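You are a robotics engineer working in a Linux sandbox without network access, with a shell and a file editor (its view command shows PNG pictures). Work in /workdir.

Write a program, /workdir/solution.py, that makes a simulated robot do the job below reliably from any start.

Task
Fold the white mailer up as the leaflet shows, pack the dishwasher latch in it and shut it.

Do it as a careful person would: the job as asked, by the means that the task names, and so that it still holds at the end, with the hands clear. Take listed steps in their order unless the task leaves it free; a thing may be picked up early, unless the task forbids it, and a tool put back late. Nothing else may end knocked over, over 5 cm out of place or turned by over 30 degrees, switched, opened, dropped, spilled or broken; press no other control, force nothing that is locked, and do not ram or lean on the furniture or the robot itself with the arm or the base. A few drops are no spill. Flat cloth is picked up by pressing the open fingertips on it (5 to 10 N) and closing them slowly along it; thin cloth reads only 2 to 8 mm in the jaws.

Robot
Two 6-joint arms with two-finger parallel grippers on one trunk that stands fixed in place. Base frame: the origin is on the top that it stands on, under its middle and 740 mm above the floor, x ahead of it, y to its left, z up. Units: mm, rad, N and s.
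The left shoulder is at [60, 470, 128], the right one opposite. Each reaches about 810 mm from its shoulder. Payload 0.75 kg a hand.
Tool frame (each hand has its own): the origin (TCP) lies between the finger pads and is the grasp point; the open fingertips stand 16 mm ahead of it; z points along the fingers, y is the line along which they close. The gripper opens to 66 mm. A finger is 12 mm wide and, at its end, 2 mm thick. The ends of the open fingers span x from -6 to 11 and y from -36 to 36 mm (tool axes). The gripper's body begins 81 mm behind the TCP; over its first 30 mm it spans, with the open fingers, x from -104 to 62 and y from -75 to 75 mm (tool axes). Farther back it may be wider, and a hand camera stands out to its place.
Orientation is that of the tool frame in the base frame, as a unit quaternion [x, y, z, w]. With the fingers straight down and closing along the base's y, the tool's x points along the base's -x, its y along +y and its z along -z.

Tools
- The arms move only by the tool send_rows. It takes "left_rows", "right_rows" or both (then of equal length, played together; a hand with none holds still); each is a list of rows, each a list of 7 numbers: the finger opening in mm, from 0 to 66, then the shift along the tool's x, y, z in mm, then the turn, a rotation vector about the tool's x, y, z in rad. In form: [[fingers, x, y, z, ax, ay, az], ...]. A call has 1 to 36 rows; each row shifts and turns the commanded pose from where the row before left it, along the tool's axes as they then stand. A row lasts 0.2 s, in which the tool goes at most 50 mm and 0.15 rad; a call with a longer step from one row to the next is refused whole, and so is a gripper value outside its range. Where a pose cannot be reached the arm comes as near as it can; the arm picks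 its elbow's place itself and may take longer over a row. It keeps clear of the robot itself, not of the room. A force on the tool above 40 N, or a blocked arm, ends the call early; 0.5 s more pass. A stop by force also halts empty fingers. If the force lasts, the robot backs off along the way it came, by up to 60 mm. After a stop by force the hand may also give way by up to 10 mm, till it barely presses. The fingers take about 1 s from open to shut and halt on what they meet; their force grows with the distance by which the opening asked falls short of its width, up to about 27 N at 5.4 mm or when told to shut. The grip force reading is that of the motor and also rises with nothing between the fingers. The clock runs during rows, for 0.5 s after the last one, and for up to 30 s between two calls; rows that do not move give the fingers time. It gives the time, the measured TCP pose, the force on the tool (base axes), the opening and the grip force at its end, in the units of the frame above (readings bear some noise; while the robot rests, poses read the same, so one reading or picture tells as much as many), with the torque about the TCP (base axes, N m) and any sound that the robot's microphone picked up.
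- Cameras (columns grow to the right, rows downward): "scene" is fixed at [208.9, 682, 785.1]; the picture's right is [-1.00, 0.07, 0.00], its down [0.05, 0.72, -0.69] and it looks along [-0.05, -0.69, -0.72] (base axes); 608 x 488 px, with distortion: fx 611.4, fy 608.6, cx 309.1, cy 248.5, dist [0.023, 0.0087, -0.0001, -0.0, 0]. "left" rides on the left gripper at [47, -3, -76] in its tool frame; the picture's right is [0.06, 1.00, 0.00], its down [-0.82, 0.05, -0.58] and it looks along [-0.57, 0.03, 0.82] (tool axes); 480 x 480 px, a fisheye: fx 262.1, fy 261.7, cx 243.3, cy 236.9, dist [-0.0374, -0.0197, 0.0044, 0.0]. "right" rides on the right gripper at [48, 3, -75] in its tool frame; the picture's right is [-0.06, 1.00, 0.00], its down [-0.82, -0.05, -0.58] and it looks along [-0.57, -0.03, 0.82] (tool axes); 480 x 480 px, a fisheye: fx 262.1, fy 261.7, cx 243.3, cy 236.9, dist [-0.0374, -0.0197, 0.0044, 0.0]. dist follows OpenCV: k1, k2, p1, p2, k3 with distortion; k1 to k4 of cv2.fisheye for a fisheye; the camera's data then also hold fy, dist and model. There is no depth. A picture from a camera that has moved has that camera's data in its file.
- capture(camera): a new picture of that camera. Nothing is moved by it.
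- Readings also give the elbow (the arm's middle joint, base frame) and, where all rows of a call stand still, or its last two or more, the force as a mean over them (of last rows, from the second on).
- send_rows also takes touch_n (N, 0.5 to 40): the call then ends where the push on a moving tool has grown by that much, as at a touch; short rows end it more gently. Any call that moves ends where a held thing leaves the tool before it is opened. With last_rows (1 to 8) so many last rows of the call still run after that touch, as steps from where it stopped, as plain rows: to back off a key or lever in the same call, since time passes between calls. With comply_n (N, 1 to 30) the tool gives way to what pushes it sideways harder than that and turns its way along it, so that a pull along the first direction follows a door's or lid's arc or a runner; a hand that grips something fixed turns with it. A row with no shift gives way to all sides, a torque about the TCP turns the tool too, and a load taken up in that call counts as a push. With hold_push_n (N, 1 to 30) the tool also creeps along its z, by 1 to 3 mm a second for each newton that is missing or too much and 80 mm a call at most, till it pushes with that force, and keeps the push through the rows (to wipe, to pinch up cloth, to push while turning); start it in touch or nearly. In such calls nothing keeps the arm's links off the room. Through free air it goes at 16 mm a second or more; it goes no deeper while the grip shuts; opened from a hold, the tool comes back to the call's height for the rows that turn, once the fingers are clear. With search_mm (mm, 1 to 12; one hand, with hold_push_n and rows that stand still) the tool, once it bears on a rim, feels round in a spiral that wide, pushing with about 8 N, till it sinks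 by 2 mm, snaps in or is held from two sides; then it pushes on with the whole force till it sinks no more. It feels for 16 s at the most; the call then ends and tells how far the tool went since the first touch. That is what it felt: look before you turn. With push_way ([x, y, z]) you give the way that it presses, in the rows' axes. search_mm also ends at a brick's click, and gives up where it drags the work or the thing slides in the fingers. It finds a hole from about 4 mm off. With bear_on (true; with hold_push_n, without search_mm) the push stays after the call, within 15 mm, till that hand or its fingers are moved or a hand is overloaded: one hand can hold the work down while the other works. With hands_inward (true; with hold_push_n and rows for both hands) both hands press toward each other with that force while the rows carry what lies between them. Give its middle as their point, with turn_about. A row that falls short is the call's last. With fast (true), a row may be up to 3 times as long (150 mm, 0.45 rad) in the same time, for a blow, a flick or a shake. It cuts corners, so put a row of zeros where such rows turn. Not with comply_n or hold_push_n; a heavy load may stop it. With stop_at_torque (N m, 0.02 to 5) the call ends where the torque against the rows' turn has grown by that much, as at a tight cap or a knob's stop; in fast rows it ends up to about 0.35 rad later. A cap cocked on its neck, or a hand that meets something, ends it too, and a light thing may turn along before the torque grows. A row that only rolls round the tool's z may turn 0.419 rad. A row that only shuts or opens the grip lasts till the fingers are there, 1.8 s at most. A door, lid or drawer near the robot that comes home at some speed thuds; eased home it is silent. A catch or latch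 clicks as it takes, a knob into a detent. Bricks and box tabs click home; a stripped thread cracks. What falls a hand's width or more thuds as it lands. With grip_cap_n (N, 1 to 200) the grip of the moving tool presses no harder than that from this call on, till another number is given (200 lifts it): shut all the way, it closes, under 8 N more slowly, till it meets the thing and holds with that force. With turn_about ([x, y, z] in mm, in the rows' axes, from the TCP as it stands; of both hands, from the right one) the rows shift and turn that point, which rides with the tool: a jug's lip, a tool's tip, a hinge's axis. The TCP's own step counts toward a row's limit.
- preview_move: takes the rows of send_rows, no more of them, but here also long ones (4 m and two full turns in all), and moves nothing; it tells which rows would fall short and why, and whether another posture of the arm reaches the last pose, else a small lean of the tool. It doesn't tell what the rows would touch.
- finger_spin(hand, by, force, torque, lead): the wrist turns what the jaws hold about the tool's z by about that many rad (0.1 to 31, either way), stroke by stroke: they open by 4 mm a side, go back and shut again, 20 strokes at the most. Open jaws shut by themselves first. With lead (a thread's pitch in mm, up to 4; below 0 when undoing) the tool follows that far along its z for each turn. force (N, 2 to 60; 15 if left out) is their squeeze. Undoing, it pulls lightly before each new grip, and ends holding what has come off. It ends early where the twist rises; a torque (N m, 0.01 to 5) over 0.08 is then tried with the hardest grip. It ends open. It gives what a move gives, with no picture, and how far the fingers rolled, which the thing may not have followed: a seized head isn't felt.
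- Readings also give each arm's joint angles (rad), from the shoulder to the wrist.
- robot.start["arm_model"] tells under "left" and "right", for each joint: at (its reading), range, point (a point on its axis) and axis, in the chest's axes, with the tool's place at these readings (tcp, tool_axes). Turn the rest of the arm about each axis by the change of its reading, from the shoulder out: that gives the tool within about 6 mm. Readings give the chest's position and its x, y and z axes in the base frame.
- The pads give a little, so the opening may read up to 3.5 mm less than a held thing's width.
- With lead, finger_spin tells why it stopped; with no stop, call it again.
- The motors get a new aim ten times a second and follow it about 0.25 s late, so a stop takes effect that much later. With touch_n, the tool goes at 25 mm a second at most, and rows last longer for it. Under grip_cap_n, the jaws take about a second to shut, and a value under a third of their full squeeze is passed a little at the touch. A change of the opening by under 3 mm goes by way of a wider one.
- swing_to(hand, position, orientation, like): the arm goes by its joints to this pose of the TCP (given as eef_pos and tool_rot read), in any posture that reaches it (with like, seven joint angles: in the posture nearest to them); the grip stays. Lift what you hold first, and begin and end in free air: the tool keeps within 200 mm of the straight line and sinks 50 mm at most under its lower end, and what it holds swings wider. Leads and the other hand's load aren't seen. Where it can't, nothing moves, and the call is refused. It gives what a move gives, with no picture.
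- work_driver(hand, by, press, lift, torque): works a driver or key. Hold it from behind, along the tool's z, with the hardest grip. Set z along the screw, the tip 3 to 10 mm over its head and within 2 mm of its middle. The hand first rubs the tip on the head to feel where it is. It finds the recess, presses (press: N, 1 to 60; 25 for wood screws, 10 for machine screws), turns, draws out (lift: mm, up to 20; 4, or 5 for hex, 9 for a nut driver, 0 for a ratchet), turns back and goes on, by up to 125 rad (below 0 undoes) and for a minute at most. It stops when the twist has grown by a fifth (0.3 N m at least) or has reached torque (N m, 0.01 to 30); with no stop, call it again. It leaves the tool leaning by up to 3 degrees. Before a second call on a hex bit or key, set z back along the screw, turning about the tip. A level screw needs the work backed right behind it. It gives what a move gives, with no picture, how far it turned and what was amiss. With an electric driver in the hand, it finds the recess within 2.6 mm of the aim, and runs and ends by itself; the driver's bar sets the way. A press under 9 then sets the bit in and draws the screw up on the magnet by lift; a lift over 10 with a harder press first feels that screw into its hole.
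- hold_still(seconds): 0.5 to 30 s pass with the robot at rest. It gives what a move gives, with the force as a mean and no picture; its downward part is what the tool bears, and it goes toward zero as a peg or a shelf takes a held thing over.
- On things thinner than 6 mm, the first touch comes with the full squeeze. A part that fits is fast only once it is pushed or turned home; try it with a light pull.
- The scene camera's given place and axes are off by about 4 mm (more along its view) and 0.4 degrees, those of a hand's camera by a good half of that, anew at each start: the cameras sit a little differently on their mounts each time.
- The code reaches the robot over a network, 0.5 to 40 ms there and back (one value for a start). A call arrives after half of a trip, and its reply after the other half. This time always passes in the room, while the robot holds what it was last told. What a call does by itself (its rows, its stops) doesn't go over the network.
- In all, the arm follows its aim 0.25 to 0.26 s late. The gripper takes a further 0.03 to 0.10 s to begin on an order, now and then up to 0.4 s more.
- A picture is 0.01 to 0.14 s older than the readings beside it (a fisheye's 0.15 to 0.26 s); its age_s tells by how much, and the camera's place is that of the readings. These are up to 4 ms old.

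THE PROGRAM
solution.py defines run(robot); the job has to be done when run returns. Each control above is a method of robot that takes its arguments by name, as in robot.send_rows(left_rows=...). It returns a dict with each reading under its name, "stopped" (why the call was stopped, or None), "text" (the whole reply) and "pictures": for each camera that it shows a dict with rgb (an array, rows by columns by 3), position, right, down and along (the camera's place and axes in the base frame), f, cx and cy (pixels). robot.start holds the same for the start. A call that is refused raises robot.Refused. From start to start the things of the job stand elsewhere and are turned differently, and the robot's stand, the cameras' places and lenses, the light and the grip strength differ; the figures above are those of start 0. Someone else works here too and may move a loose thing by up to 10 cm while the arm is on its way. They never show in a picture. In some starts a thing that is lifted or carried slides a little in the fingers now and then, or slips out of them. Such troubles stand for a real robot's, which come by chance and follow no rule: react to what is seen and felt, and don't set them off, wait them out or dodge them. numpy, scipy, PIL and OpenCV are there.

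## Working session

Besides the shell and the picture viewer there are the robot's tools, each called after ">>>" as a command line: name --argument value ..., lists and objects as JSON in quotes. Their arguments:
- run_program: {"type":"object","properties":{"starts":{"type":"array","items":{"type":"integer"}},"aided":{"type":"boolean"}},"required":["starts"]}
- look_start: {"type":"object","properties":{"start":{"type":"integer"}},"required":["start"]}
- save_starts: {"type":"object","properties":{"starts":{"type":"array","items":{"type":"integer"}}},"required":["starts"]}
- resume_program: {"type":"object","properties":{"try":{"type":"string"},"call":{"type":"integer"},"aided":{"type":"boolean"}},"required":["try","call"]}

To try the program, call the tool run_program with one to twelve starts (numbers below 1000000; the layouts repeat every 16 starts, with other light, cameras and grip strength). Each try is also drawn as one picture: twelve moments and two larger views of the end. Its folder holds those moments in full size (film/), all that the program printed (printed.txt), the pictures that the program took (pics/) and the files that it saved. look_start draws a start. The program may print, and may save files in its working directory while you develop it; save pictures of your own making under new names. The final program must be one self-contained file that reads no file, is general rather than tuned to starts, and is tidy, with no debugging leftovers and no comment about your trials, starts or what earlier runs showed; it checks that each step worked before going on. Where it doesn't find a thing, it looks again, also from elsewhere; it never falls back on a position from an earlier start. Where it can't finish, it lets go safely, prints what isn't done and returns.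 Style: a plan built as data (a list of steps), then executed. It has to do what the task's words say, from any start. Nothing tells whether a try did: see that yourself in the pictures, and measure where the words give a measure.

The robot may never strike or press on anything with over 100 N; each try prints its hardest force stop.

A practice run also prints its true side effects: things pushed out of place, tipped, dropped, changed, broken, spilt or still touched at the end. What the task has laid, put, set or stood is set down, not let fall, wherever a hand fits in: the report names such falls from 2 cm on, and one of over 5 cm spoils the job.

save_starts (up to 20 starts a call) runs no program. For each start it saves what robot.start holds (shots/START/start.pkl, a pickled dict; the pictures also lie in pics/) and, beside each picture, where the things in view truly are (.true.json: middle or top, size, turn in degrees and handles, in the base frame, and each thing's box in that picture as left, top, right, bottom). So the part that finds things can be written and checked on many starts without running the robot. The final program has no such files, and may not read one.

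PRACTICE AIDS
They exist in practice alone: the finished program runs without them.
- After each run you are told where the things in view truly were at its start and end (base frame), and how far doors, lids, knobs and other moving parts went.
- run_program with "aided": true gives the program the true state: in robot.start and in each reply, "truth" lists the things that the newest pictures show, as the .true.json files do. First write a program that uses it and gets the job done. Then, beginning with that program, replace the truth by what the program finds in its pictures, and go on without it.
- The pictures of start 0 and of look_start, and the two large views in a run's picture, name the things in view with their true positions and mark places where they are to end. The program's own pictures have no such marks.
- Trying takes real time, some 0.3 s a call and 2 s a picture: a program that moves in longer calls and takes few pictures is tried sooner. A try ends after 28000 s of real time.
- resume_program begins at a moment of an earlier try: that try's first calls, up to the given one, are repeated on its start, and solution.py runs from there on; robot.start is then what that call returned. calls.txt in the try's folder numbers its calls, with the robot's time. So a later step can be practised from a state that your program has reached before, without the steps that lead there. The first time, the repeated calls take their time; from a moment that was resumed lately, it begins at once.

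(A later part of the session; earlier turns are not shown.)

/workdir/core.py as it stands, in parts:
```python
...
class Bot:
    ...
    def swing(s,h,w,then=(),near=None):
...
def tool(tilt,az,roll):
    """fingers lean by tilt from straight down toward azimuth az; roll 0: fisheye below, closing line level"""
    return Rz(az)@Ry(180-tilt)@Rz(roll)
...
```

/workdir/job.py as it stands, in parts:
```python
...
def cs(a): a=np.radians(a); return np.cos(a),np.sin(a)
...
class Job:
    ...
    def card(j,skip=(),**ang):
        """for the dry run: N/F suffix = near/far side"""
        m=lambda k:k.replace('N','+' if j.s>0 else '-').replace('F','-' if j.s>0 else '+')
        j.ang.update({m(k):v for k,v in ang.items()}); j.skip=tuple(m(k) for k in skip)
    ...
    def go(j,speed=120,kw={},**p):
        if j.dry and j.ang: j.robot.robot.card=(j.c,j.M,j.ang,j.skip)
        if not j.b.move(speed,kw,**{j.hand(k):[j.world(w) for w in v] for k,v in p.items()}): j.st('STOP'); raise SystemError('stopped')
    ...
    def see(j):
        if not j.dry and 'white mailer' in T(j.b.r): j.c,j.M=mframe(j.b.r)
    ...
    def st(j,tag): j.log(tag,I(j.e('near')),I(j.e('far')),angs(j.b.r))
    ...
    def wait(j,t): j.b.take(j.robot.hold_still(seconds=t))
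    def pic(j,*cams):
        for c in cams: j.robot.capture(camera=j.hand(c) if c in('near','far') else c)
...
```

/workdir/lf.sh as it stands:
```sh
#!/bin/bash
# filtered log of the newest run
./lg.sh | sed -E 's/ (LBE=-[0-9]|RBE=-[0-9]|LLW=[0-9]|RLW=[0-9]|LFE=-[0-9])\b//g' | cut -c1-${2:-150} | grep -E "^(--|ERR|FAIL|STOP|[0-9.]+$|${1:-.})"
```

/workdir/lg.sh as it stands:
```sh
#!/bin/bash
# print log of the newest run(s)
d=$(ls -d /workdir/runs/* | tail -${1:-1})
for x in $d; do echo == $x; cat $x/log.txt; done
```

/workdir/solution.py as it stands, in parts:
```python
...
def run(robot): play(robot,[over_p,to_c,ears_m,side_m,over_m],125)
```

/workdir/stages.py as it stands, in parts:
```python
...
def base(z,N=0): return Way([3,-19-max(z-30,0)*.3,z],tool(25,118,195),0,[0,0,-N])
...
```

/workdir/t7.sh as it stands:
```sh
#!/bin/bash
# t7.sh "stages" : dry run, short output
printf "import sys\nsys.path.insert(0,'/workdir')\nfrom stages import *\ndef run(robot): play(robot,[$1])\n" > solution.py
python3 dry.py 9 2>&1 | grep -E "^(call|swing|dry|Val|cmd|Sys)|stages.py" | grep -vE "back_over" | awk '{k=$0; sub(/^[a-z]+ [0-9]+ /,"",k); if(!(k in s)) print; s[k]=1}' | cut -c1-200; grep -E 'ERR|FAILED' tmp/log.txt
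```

>>> resume_program --try "057_start9" --call 125 --aided true

```text
start 9: the program ran to its end; ended at 472 s after 94 calls; force stops 0; side effects: none; picture: runs/058_start9/film.png
truly, at the start (base frame, mm): white mailer middle [239.0, -42.0, 2.0], turned 101.0 degrees; dishwasher latch middle [283.0, 200.0, 12.0], turned 150.0 degrees; white mailer inside top [235.0, -43.0, 3.0], turned 101.0 degrees; white mailer left front ear middle [340.0, -138.0, 2.0], turned to -0.0 degrees (shut 90.0, open 0.0); white mailer left outer wall middle [262.0, -159.0, 2.0], turned to -0.0 degrees (shut 90.0, open 0.0); white mailer front wall middle [319.0, -26.0, 2.0], turned to 0.0 degrees (shut 90.0, open 0.0); white mailer left wall top middle [268.0, -187.0, 2.0], turned to 0.0 degrees (shut 90.0, open 0.0); white mailer left inner wall middle [273.0, -215.0, 2.0], turned to 0.0 degrees (shut 90.0, open 0.0); white mailer left back ear middle [182.0, -170.0, 2.0], turned to 0.0 degrees (shut 90.0, open 0.0); white mailer right front ear middle [295.0, 86.0, 2.0], turned to -0.0 degrees (shut 90.0, open 0.0); white mailer back wall middle [158.0, -58.0, 2.0], turned to -0.0 degrees (shut 90.0, open 0.0); white mailer right inner wall middle [204.0, 131.0, 2.0], turned to 0.0 degrees (shut 90.0, open 0.0); white mailer right wall top middle [209.0, 103.0, 2.0], turned to 0.0 degrees (shut 90.0, open 0.0); white mailer right outer wall middle [215.0, 75.0, 2.0], turned to -0.0 degrees (shut 90.0, open 0.0); white mailer left lid wing middle [98.0, -173.0, 2.0], turned to 0.0 degrees (shut 90.0, open 0.0); white mailer lid middle [79.0, -74.0, 2.0], turned to -0.0 degrees (shut 90.0, open 0.0)
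truly, at the end (base frame, mm): white mailer middle [220.0, -5.0, 2.0], turned 114.0 degrees; dishwasher latch middle [283.0, 200.0, 12.0], turned 150.0 degrees; white mailer inside top [216.0, -6.0, 3.0], turned 114.0 degrees; white mailer left wall top middle [257.0, -87.0, 53.0], turned to 81.1 degrees (shut 90.0, open 0.0); white mailer left lid wing middle [211.0, -119.0, 109.0], turned to 6.9 degrees (shut 90.0, open 0.0); white mailer right wall top middle [183.0, 78.0, 53.0], turned to 81.9 degrees (shut 90.0, open 0.0); white mailer left inner wall middle [255.0, -83.0, 29.0], turned to 98.0 degrees (shut 90.0, open 0.0); white mailer lid middle [168.0, -28.0, 108.0], turned to 0.6 degrees (shut 90.0, open 0.0); white mailer left outer wall middle [258.0, -90.0, 27.0], turned to 89.5 degrees (shut 90.0, open 0.0); white mailer right lid wing middle [127.0, 64.0, 109.0], turned to 2.7 degrees (shut 90.0, open 0.0); white mailer left front ear middle [287.0, -73.0, 27.0], turned to 89.5 degrees (shut 90.0, open 0.0); white mailer right inner wall middle [184.0, 74.0, 28.0], turned to 97.2 degrees (shut 90.0, open 0.0); white mailer right outer wall middle [181.0, 81.0, 27.0], turned to 89.5 degrees (shut 90.0, open 0.0); white mailer tuck flap middle [168.0, -28.0, 184.0], turned to 0.1 degrees (shut 90.0, open 0.0); white mailer right front ear middle [213.0, 91.0, 27.0], turned to 89.5 degrees (shut 90.0, open 0.0); white mailer right back ear middle [153.0, 64.0, 26.0], turned to 89.5 degrees (shut 90.0, open 0.0)
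truly, parts that move: white mailer left front ear turns from 90 (shut) to 0 (open) degrees: -0 at the start, -0.8 to 157.6 on the way, 89.5 at the end; white mailer left outer wall turns from 90 (shut) to 0 (open) degrees: -0 at the start, -0 to 90.6 on the way, 89.5 at the end; white mailer front wall turns from 90 (shut) to 0 (open) degrees: 0 at the start, 0 to 88.1 on the way, 88.1 at the end; white mailer left wall top turns from 90 (shut) to 0 (open) degrees: 0 at the start, 0 to 102.3 on the way, 81.1 at the end; white mailer left inner wall turns from 90 (shut) to 0 (open) degrees: 0 at the start, 0 to 109.7 on the way, 98 at the end; white mailer left back ear turns from 90 (shut) to 0 (open) degrees: 0 at the start, 0 to 92.8 on the way, 89.5 at the end; white mailer right front ear turns from 90 (shut) to 0 (open) degrees: -0 at the start, -0.7 to 155.1 on the way, 89.5 at the end; white mailer back wall turns from 90 (shut) to 0 (open) degrees: -0 at the start, -0 to 90.1 on the way, 89.3 at the end
STOP stopped in row 1 (left hand): the held thing left the tool; 
STOP stopped in row 3 (left hand): the held thing left the tool; 
ODD 328.3 ['heard: click, click']
ODD 470.3 ['heard: click, click']
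```

```bash
cd /workdir; ./lf.sh "rel|free|seated|180|120|crease|down|carried|lifted"
```

```text
-- over_p after call 128
120 [-0 1 -4] [-2 -5 -0] (215,-109) y-24 BW=83 FW=84 RBE=89 RFE=89 RIW=38 ROW=87 RWT=88
180 [-2 -1 -4] [1 1 1] (214,-111) y-24 BW=85 FW=85 RBE=90 RFE=90 RIW=109 ROW=90 RWT=71
8.3
seated [-0 2 -2] [1 2 3] (214,-110) y-24 BW=85 FW=85 RBE=89 RFE=89 RIW=98 ROW=90 RWT=81
free [3 2 -0] [1 2 3] (214,-110) y-24 BW=85 FW=85 RBE=89 RFE=89 RIW=98 ROW=90 RWT=81
-- to_c after call 152
lifted [0 1 -3] [0 1 1] (214,-109) y-24 BW=85 FW=85 RBE=90 RFE=90 RIW=100 ROW=90 RWT=81
carried [0 -1 -1] [1 -0 1] (222,-4) y24 BW=85 FW=85 RBE=89 RFE=89 RIW=98 ROW=90 RWT=81
-- ears_m after call 159
rel [-1 0 -1] [1 -6 -1] (222,-4) y24 BW=85 FW=85 LFE=93 RBE=89 RFE=89 RIW=98 ROW=90 RWT=81
rel [-1 0 -0] [1 -6 -1] (222,-4) y24 BW=85 FW=84 LFE=75 RBE=89 RFE=89 RIW=98 ROW=90 RWT=81
free [0 0 -0] [1 1 -1] (222,-5) y24 BW=89 FW=84 RBE=90 RFE=89 RIW=98 ROW=90 RWT=81
-- side_m after call 179
lifted [-2 -1 -0] [1 -1 -1] (221,-3) y24 t8 BW=89 FW=84 LFE=75 RBE=90 RFE=90 RIW=99 ROW=90 RWT=82
down [0 0 0] [-1 -0 -0] (219,-6) y24 t1 BW=89 FW=84 LFE=75 LIW=3 LOW=8 LWT=4 RBE=90 RFE=90 RIW=99 ROW=90 RWT=82
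crease [2 -3 2] [1 -7 -1] (220,-4) y24 BW=89 FW=84 LFE=75 LIW=5 LOW=7 LWT=101 RBE=90 RFE=90 RIW=97 ROW=90 RWT=82
rel [2 0 1] [1 -6 -0] (220,-5) y24 BW=89 FW=84 LFE=81 LOW=20 LWT=59 RBE=90 RFE=90 RIW=97 ROW=90 RWT=82
-- over_m after call 203
120 [-1 -3 2] [3 -5 -1] (219,-5) y24 BW=89 FW=87 LBE=93 LFE=106 LIW=28 LOW=91 LWT=83 RBE=90 RFE=90 RIW=97 ROW=90 RWT=82
180 [-1 -1 -3] [-0 1 1] (219,-4) y25 FW=88 LBE=90 LFE=90 LIW=110 LOW=90 LWT=70 RFE=90 RIW=97 ROW=90 RWT=82
8.3
seated [-1 2 -1] [-1 1 3] (220,-4) y25 LBE=90 LFE=90 LIW=98 LOW=90 LWT=81 RFE=90 RIW=97 ROW=90 RWT=82
free [1 1 -0] [-1 2 3] (220,-5) y24 LBE=90 LFE=90 LIW=98 LOW=90 LWT=81 RFE=90 RIW=97 ROW=90 RWT=82
-- end after call 219
```

```bash
cd /workdir
cat >> stages.py <<'E'
def flap(e,r=29,z=95,T=0,off=4.5,x=-57.5):
    c,s=cs(e); n=np.array([-c,s,0]); E=[0,45,90,130,170]
    return Way(np.array([x+r*s,82+r*c,z])+off*n,tool(np.interp(e,E,[68,68,66,64,62]),np.interp(e,E,[112,95,75,60,45])-180,180),0,-T*n)
def wings(j):
    j.swing(far=[base(110),base(4)]); j.go(far=[base(20)]); j.go(30,far=[base(4,25)]); j.st('hold'); j.card(('wingN',),back=89)
    def out(e,dy): w=flap(e); w.p=w.p+[0,dy,0]; return w
    j.swing(near=[out(-30,60)]+[flap(e) for e in(0,90,160)]); j.see(); j.go(near=[flap(-25)]); j.st('at')
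    for E in((0,15,30),(45,60),(75,90),(105,120),(135,150),(162,)): j.go(50,near=[flap(e,T=6) for e in E]); j.st(E[-1])
    j.pic('near'); j.wait(20); j.st('held')
    j.go(80,near=[flap(e) for e in (150,135,120,105,90,75)]+[out(75,80)]); j.st('rel'); j.card(wingN=92); j.go(far=[base(10),base(30),base(100)]); j.st('free')
def wing_m(j): j.s=-1; return wings(j)
E
sed -i 's/grep -vE "back_over"/grep -vE "back_over|ears_|side_|over_"/' t7.sh; ./t7.sh "to_edge,front_up,to_a,back_up,back_over,to_b,ears_p,side_p,over_p,to_c,ears_m,side_m,over_m,wing_m"
```

```text
call 178 wing_m L.rail-front 5
call 179 wing_m L.rail-SWING front 5; L.rail-SWING lid 1; R.eye-SWING tuck 1
call 180 wing_m L.rail-front 5; L.rail-lid 1
call 188 wing_m L.rail-lid 1; L.rail-tuck 1
dry ok 188 calls
```

```bash
cd /workdir; ls; wc -l *.py
```

```text
__pycache__
clr.py
coll.py
core.py
d.sh
dev.py
dry.py
fit0.py
geo.py
job.py
kin.py
lf.sh
lg.sh
model.py
mont.py
pics
runs
shots
solution.py
stages.py
start0
t1.py
t2.py
t3.py
t4.py
t5.py
t6.py
t7.sh
t8.py
tmp
   12 clr.py
   30 coll.py
  107 core.py
   44 dev.py
   62 dry.py
   60 fit0.py
   18 geo.py
   82 job.py
   31 kin.py
   62 model.py
   12 mont.py
    4 solution.py
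  125 stages.py
   43 t1.py
   23 t2.py
    9 t3.py
   11 t4.py
   12 t5.py
   17 t6.py
   18 t8.py
  782 total
```

```bash
cd /workdir; cat core.py; cat job.py
```

```text
import re, numpy as np, pickle, cv2
from scipy.spatial.transform import Rotation as Rot
import kin
from kin import SIDE
from dev import unit,frame,Rx,Ry,Rz,pose,T,mframe,angs,I
TIP=np.array([2.5,0,16.])
GIVE=np.radians([0.14,0.14,0.25,0.6,0.6,1.0])   # rad per N m
def gravity(h,q):
    p,R,pts,ax=kin.chain(h,q); ms=[(0.8,(pts[1]+pts[2])/2,1),(0.8,(pts[2]+pts[3])/2,3),(0.9,pts[3]+R@[-10,0,70],5)]
    return np.array([sum(ax[j]@np.cross(c-pts[j],[0,0,-9.8*m]) for m,c,k in ms if k>=j) for j in range(6)])/1000
def sag_band(h,q):
    G=gravity(h,q)
    return np.radians([0,0.11+0.135*G[1],-0.4+0.265*G[2],0.75*G[3],0.5*G[4],0]),np.radians([0.28,0.16+0.072*abs(G[1]),0.48,0.17,0.13,0.25])
class Way:
    def __init__(s,p,R,gap=0,push=(0,0,0),at=TIP):
        s.p=np.array(p,float); s.R=R; s.gap=gap; s.push=np.array(push,float); s.at=np.array(at,float)
    @property
    def tcp(s): return s.p-s.R@s.at
class Arm:
    def __init__(s,h,r):
        s.h=h; s.dq=np.zeros(6); s.read(r); s.sync(); s.g=float(s.way.gap)
    def read(s,r):
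        q=kin.joints(r,s.h); sol=kin.ik(s.h,*pose(r,s.h)); q2=min(sol,key=lambda a:abs(a-q).sum()) if sol else q
        s.q=(q+q2)/2 if abs(q2-q).max()<.004 else q; s.gap=r[s.h+'_finger_gap']
    def sync(s):
        s.des=s.q.copy(); s.u=np.zeros(6); s.side=np.zeros(6); s.cmd=kin.fk(s.h,s.q-sag_band(s.h,s.q)[0]); s.bias=np.zeros(6)
        p,R=s.true(); s.way=Way(p+R@TIP,R,66 if s.gap>60 else max(0,s.gap))
    def true(s): return kin.fk(s.h,s.q+s.dq)
    def solve(s,p,R,near):
        sol=kin.ik(s.h,p,R)
        if not sol: raise ValueError(f'{s.h} cannot reach {p}')
        return min(sol,key=lambda a:abs(a-near).sum())-s.dq
    def row(s,w):
        q=s.solve(w.tcp,w.R,s.des); sag,band=sag_band(s.h,q)
        if abs(q-s.des).max()>1: raise SystemError(f'JUMP {s.h} {q} {s.des}')
        tau=kin.jac(s.h,q).T@np.r_[w.push,np.cross(w.R@w.at,w.push)]/1000; u=tau*GIVE
        s.side=np.clip(s.side+(q+u-s.des-s.u)/np.radians(0.08),-1,1); s.des=q; s.u=u
        p,R=kin.fk(s.h,q-sag+band*s.side+u+s.bias); p0,R0=s.cmd; s.cmd=(p,R); s.way=w
        if abs(w.gap-s.g)>3.1 or w.gap in(0,66): s.g=float(np.clip(w.gap,0,66))
        return [s.g,*map(float,R0.T@(p-p0)),*map(float,Rot.from_matrix(R0.T@R).as_rotvec())]
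def blend(a,b,f):
    R=a.R@Rot.from_rotvec(Rot.from_matrix(a.R.T@b.R).as_rotvec()*f).as_matrix(); p0=a.tcp+a.R@b.at
    return Way(p0+(b.p-p0)*f,R,a.gap+(b.gap-a.gap)*f,a.push+(b.push-a.push)*f,b.at)
def margin(h,q,path):
    m=9
    for a,b in zip(path,path[1:]+path[-1:]):
        for f in (.25,.5,.75,1):
            w=blend(a,b,f); sol=kin.ik(h,w.tcp,w.R)
            if not sol: return -1
            n=min(sol,key=lambda x:abs(x-q).sum())
            if abs(n-q).max()>1.3: return -1
            q=n; m=min(m,(q-kin.LIM[:,0]).min(),(kin.LIM[:,1]-q).min())
    return m
class Bot:
    def __init__(s,robot):
        s.hist=[]; s.robot=robot; s.r=robot.start; s.arm={h:Arm(h,s.r) for h in SIDE}
    def take(s,r):
        s.r=r
        odd=[l for l in r.get('text','').split('\n') if not re.match('time_s|left|right|chest|stopped',l)]
        if any(odd): print('ODD',r.get('time_s'),odd)
        for a in s.arm.values(): a.read(r)
    def move(s,speed=120,kw={},**paths):
        pts={h:[] for h in paths}; last={h:s.arm[h].way for h in paths}
        for i in range(max(map(len,paths.values()))):
            seg={h:(last[h],w[min(i,len(w)-1)]) for h,w in paths.items()}
            n=max(max(np.linalg.norm(b.tcp-a.tcp)/(speed*.2),np.linalg.norm(Rot.from_matrix(a.R.T@b.R).as_rotvec())/min(.11,speed*.002),abs(b.gap-a.gap)/14,np.linalg.norm(b.push-a.push)/4) for a,b in seg.values())
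            n=max(1,int(np.ceil(n-1e-6)))
            for h,(a,b) in seg.items(): pts[h]+=[blend(a,b,(k+1)/n) for k in range(n)]; last[h]=b
        n=len(next(iter(pts.values()))); i=0
        while i<n:
            before={h:a.way for h,a in s.arm.items()}
            s.take(s.robot.send_rows(**{h+'_rows':[s.arm[h].row(w) for w in v[i:i+36]] for h,v in pts.items()},**kw)); why=s.r['stopped']
            if not why: i+=36; continue
            print('STOP',why[:60]); s.anchor()
            if 'left the tool' not in why: return False
            i+=max(1,int(re.search(r'row (\d+)',why)[1])-1)
            idle={h:[w] for h,w in before.items() if h not in paths}
            if idle: s.move(**idle)
            return s.move(speed,kw,**{h:v[min(i,n-1):] for h,v in pts.items()})
        return True
    def anchor(s):
        for h,a in s.arm.items():
            a.sync(); a.way.gap=a.g; a.cmd=p,R=kin.fk(h,qc:=a.q-sag_band(h,a.q)[0])
            s.take(s.robot.swing_to(hand=h,position=p.tolist(),orientation=Rot.from_matrix(R).as_quat().tolist(),like=np.insert(qc,2,0).tolist()))
    def swing(s,h,w,then=(),near=None):
        a=s.arm[h]; sol=kin.ik(h,w.tcp,w.R)
        if not sol: raise ValueError(f'{h} cannot reach {w.p}')
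        q=max(sol,key=lambda q:min(margin(h,q,[w,*then]),.25)-.01*abs(q[3]))-a.dq
        if near is not None: q=a.solve(w.tcp,w.R,near)
        sag,band=sag_band(h,q); side=np.sign(q-a.q); qc=q-sag+band*side; p,R=kin.fk(h,qc)
        s.take(s.robot.swing_to(hand=h,position=p.tolist(),orientation=Rot.from_matrix(R).as_quat().tolist(),like=np.insert(qc,2,0).tolist()))
        a.cmd=(p,R); a.des=q; a.u=np.zeros(6); a.side=side; a.bias=np.zeros(6); a.way=Way(w.p,w.R,a.way.gap,at=w.at)
        if w.gap!=a.way.gap: s.move(**{h:[w]})
    def where(s,h):
        a=s.arm[h]; p,R=a.true(); return p+R@a.way.at
    def err(s,h): return s.where(h)-s.arm[h].way.p
DQ={14:{'left':[0.59,-0.37,0.28,0.29,-1.96,-1.7],'right':[-0.31,0.44,-0.52,0.58,0.74,-0.85]},9:{'left':[-0.05,0.3,-0.32,-0.09,0.31,1.36],'right':[-0.89,-0.03,0.04,1.87,0.63,-0.94]}}
def tool(tilt,az,roll):
    """fingers lean by tilt from straight down toward azimuth az; roll 0: fisheye below, closing line level"""
    return Rz(az)@Ry(180-tilt)@Rz(roll)
class Log:
    def __init__(s): s.f=open('log.txt','w')
    def __call__(s,*a): print(*a,file=s.f,flush=True)

def low(R,gap):
    """the lower fingertip"""
    return TIP+[0,-np.sign(R[2,1])*(gap/2+1),0]
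from core import *
S=np.diag([1.,-1,1])
def pad(R,d,g=66): return TIP+[0,np.sign(R[:,1]@d)*g/2,0]
def cs(a): a=np.radians(a); return np.cos(a),np.sin(a)
class Count:
    def __init__(s,robot): s.robot=robot; s.n=0; s.start=robot.start; s.Refused=robot.Refused
    def __getattr__(s,k):
        def f(**kw): s.n+=1; return getattr(s.robot,k)(**kw)
        return f
def play(robot,stages,base=0):
    j=Job(robot)
    if base: j.b.anchor()
    for s in stages:
        j.log('--',s.__name__,'after call',base+j.robot.n); j.see()
        if j.dry: robot.tag=s.__name__
        try:
            if s(j) is False: j.log('FAILED'); return
        except (SystemError,robot.Refused) as e: j.log('ERR',e); return
    j.log('-- end after call',base+j.robot.n)
class Job:
    """poses are written for the near hand on the +y side; s=-1 mirrors them"""
    def __init__(j,robot,start=9):
        robot=Count(robot); j.robot=robot; j.b=Bot(robot); j.log=Log(); j.s=1; j.dry='dry' in j.b.r
        for h in SIDE: j.b.arm[h].dq=np.radians(DQ[start][h]); j.b.arm[h].sync()
        if not j.dry: j.b.r=dict(j.b.r,truth=robot.capture(camera='scene').get('truth',j.b.r['truth']))
        j.c,j.M=mframe(j.b.r)
    def hand(j,k): return 'left' if (k=='near')==(j.s>0) else 'right'
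    def world(j,w):
        m=S if j.s<0 else np.eye(3)
        return Way(j.c+j.M@m@w.p,j.M@m@w.R@m,w.gap,j.M@m@w.push,m@w.at)
    def card(j,skip=(),**ang):
        """for the dry run: N/F suffix = near/far side"""
        m=lambda k:k.replace('N','+' if j.s>0 else '-').replace('F','-' if j.s>0 else '+')
        j.ang.update({m(k):v for k,v in ang.items()}); j.skip=tuple(m(k) for k in skip)
    ang={}; skip=()
    def go(j,speed=120,kw={},**p):
        if j.dry and j.ang: j.robot.robot.card=(j.c,j.M,j.ang,j.skip)
        if not j.b.move(speed,kw,**{j.hand(k):[j.world(w) for w in v] for k,v in p.items()}): j.st('STOP'); raise SystemError('stopped')
    def swing(j,**p):
        if j.dry and j.ang: j.robot.robot.card=(j.c,j.M,j.ang,j.skip)
        for k,w in p.items():
            w=[j.world(x) for x in (w if isinstance(w,list) else [w])]; j.b.swing(j.hand(k),w[0],w[1:])
    def park(j,k):
        h=j.hand(k); w=Way([330,190,150],tool(10,-90,-90),j.b.arm[h].way.gap)
        if j.dry and j.ang: j.robot.robot.card=(j.c,j.M,j.ang,j.skip)
        if h=='right': w=mirror(w); w.p[1]=-310
        j.b.swing(h,w)
    def see(j):
        if not j.dry and 'white mailer' in T(j.b.r): j.c,j.M=mframe(j.b.r)
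    def e(j,k): return j.M.T@j.b.err(j.hand(k))*[1,j.s,1]
    def st(j,tag): j.log(tag,I(j.e('near')),I(j.e('far')),angs(j.b.r))
    def a(j,k,d=50): return d if j.dry else T(j.b.r).get(k.replace('near','right' if j.s>0 else 'left').replace('far','left' if j.s>0 else 'right'),{'now':d})['now']
    def wait(j,t): j.b.take(j.robot.hold_still(seconds=t))
    def pic(j,*cams):
        for c in cams: j.robot.capture(camera=j.hand(c) if c in('near','far') else c)
    def drag(j,c,yaw):
        s,j.s=j.s,1
        def two(z,N=0): return dict(near=[Way([0,110,z],tool(15,-90,-90),0,[0,0,-N])],far=[Way([0,-110,z],tool(15,90,90),0,[0,0,-N])])
        j.swing(**{k:v[0] for k,v in two(60).items()}); j.go(80,**two(10)); j.go(30,**two(4,8))
        j.c,j.M=np.array([*c,0.]),Rz(yaw); j.go(40,**two(4,8)); j.go(30,**two(8)); j.go(**two(60)); j.see(); j.s=s; j.st('dragged')
def side(a,r,N=0,T=0,dn=0,t=8,x=0,g=66):
    R=tool(t,-90,-90); c,s=cs(a); u=np.array([0,c,s]); n=np.array([0,-s,c])
    return Way(np.array([x,93.4,1.5])+r*u-1.5*n,R,g,-N*u+T*n-[0,0,dn],pad(R,[0,1,0],g))
def front(a,r,N=0,T=0,dn=0,t=5,y=55):
    R=tool(t,180,90); c,s=cs(a); u=np.array([c,0,s]); n=np.array([-s,0,c])
    return Way(np.array([56.5,y,1.5])+r*u-1.5*n,R,66,-N*u+T*n-[0,0,dn],pad(R,[1,0,0]))
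def holder(x,y,z,N=0,t=15,az=70): return Way([x,y,z],tool(t,az,180),66,[0,0,-N])
def mirror(w): return Way(S@w.p,S@w.R@S,w.gap,S@w.push,S@w.at)

def lidpt(a,lid,r):
    c1,s1=cs(a); c2,s2=cs(a+lid); return np.array([-56.5-51.2*c1-(r-51.2)*c2,1.5+51.2*s1+(r-51.2)*s2])
def wing(a,r=146.5,N=0,T=0,dn=0,t=8,lid=None):
    R=tool(t,-18,-90); l=a*.6 if lid is None else lid; x,z=lidpt(a,l,r); c,s=cs(a+l/2)
    return Way([x,103,z-1.5],R,66,Rz(-18)@[N*c+T*s,0,-N*s+T*c-dn],pad(R,[-1,0,0]))
def peg(a,lid=0,y=106,r=110,t=55):
    f=np.clip((a-10)/60,0,1); R=Ry(f*85)@tool(t+f*15,-90,90); x,z=lidpt(a,lid,r); c,s=cs(a+lid)
    return Way([x-2*s,y,z-2*c],R,66,at=low(tool(t,-90,90),66))
def pinch(t,z=3,g=66,gc=None,dn=0,x=45,y=45):
    R=Ry(-t)@tool(0,90,0); return Way([x,y,z],R,g if gc is None else gc,[0,0,-dn],pad(R,[-1,0,0],g))
def peg(a,lid=0,y=104,r=100,t=52,N=0):
    R=tool(t,-90,-90); x,z=lidpt(a,lid,r); c,s=cs(a+lid); off=13*s+(15*c if c>0 else 0)*c if c>-.3 else 6
    return Way([x-off*s,y,max(6,z-off*c)],R,0,[N*s,0,N*c])
```

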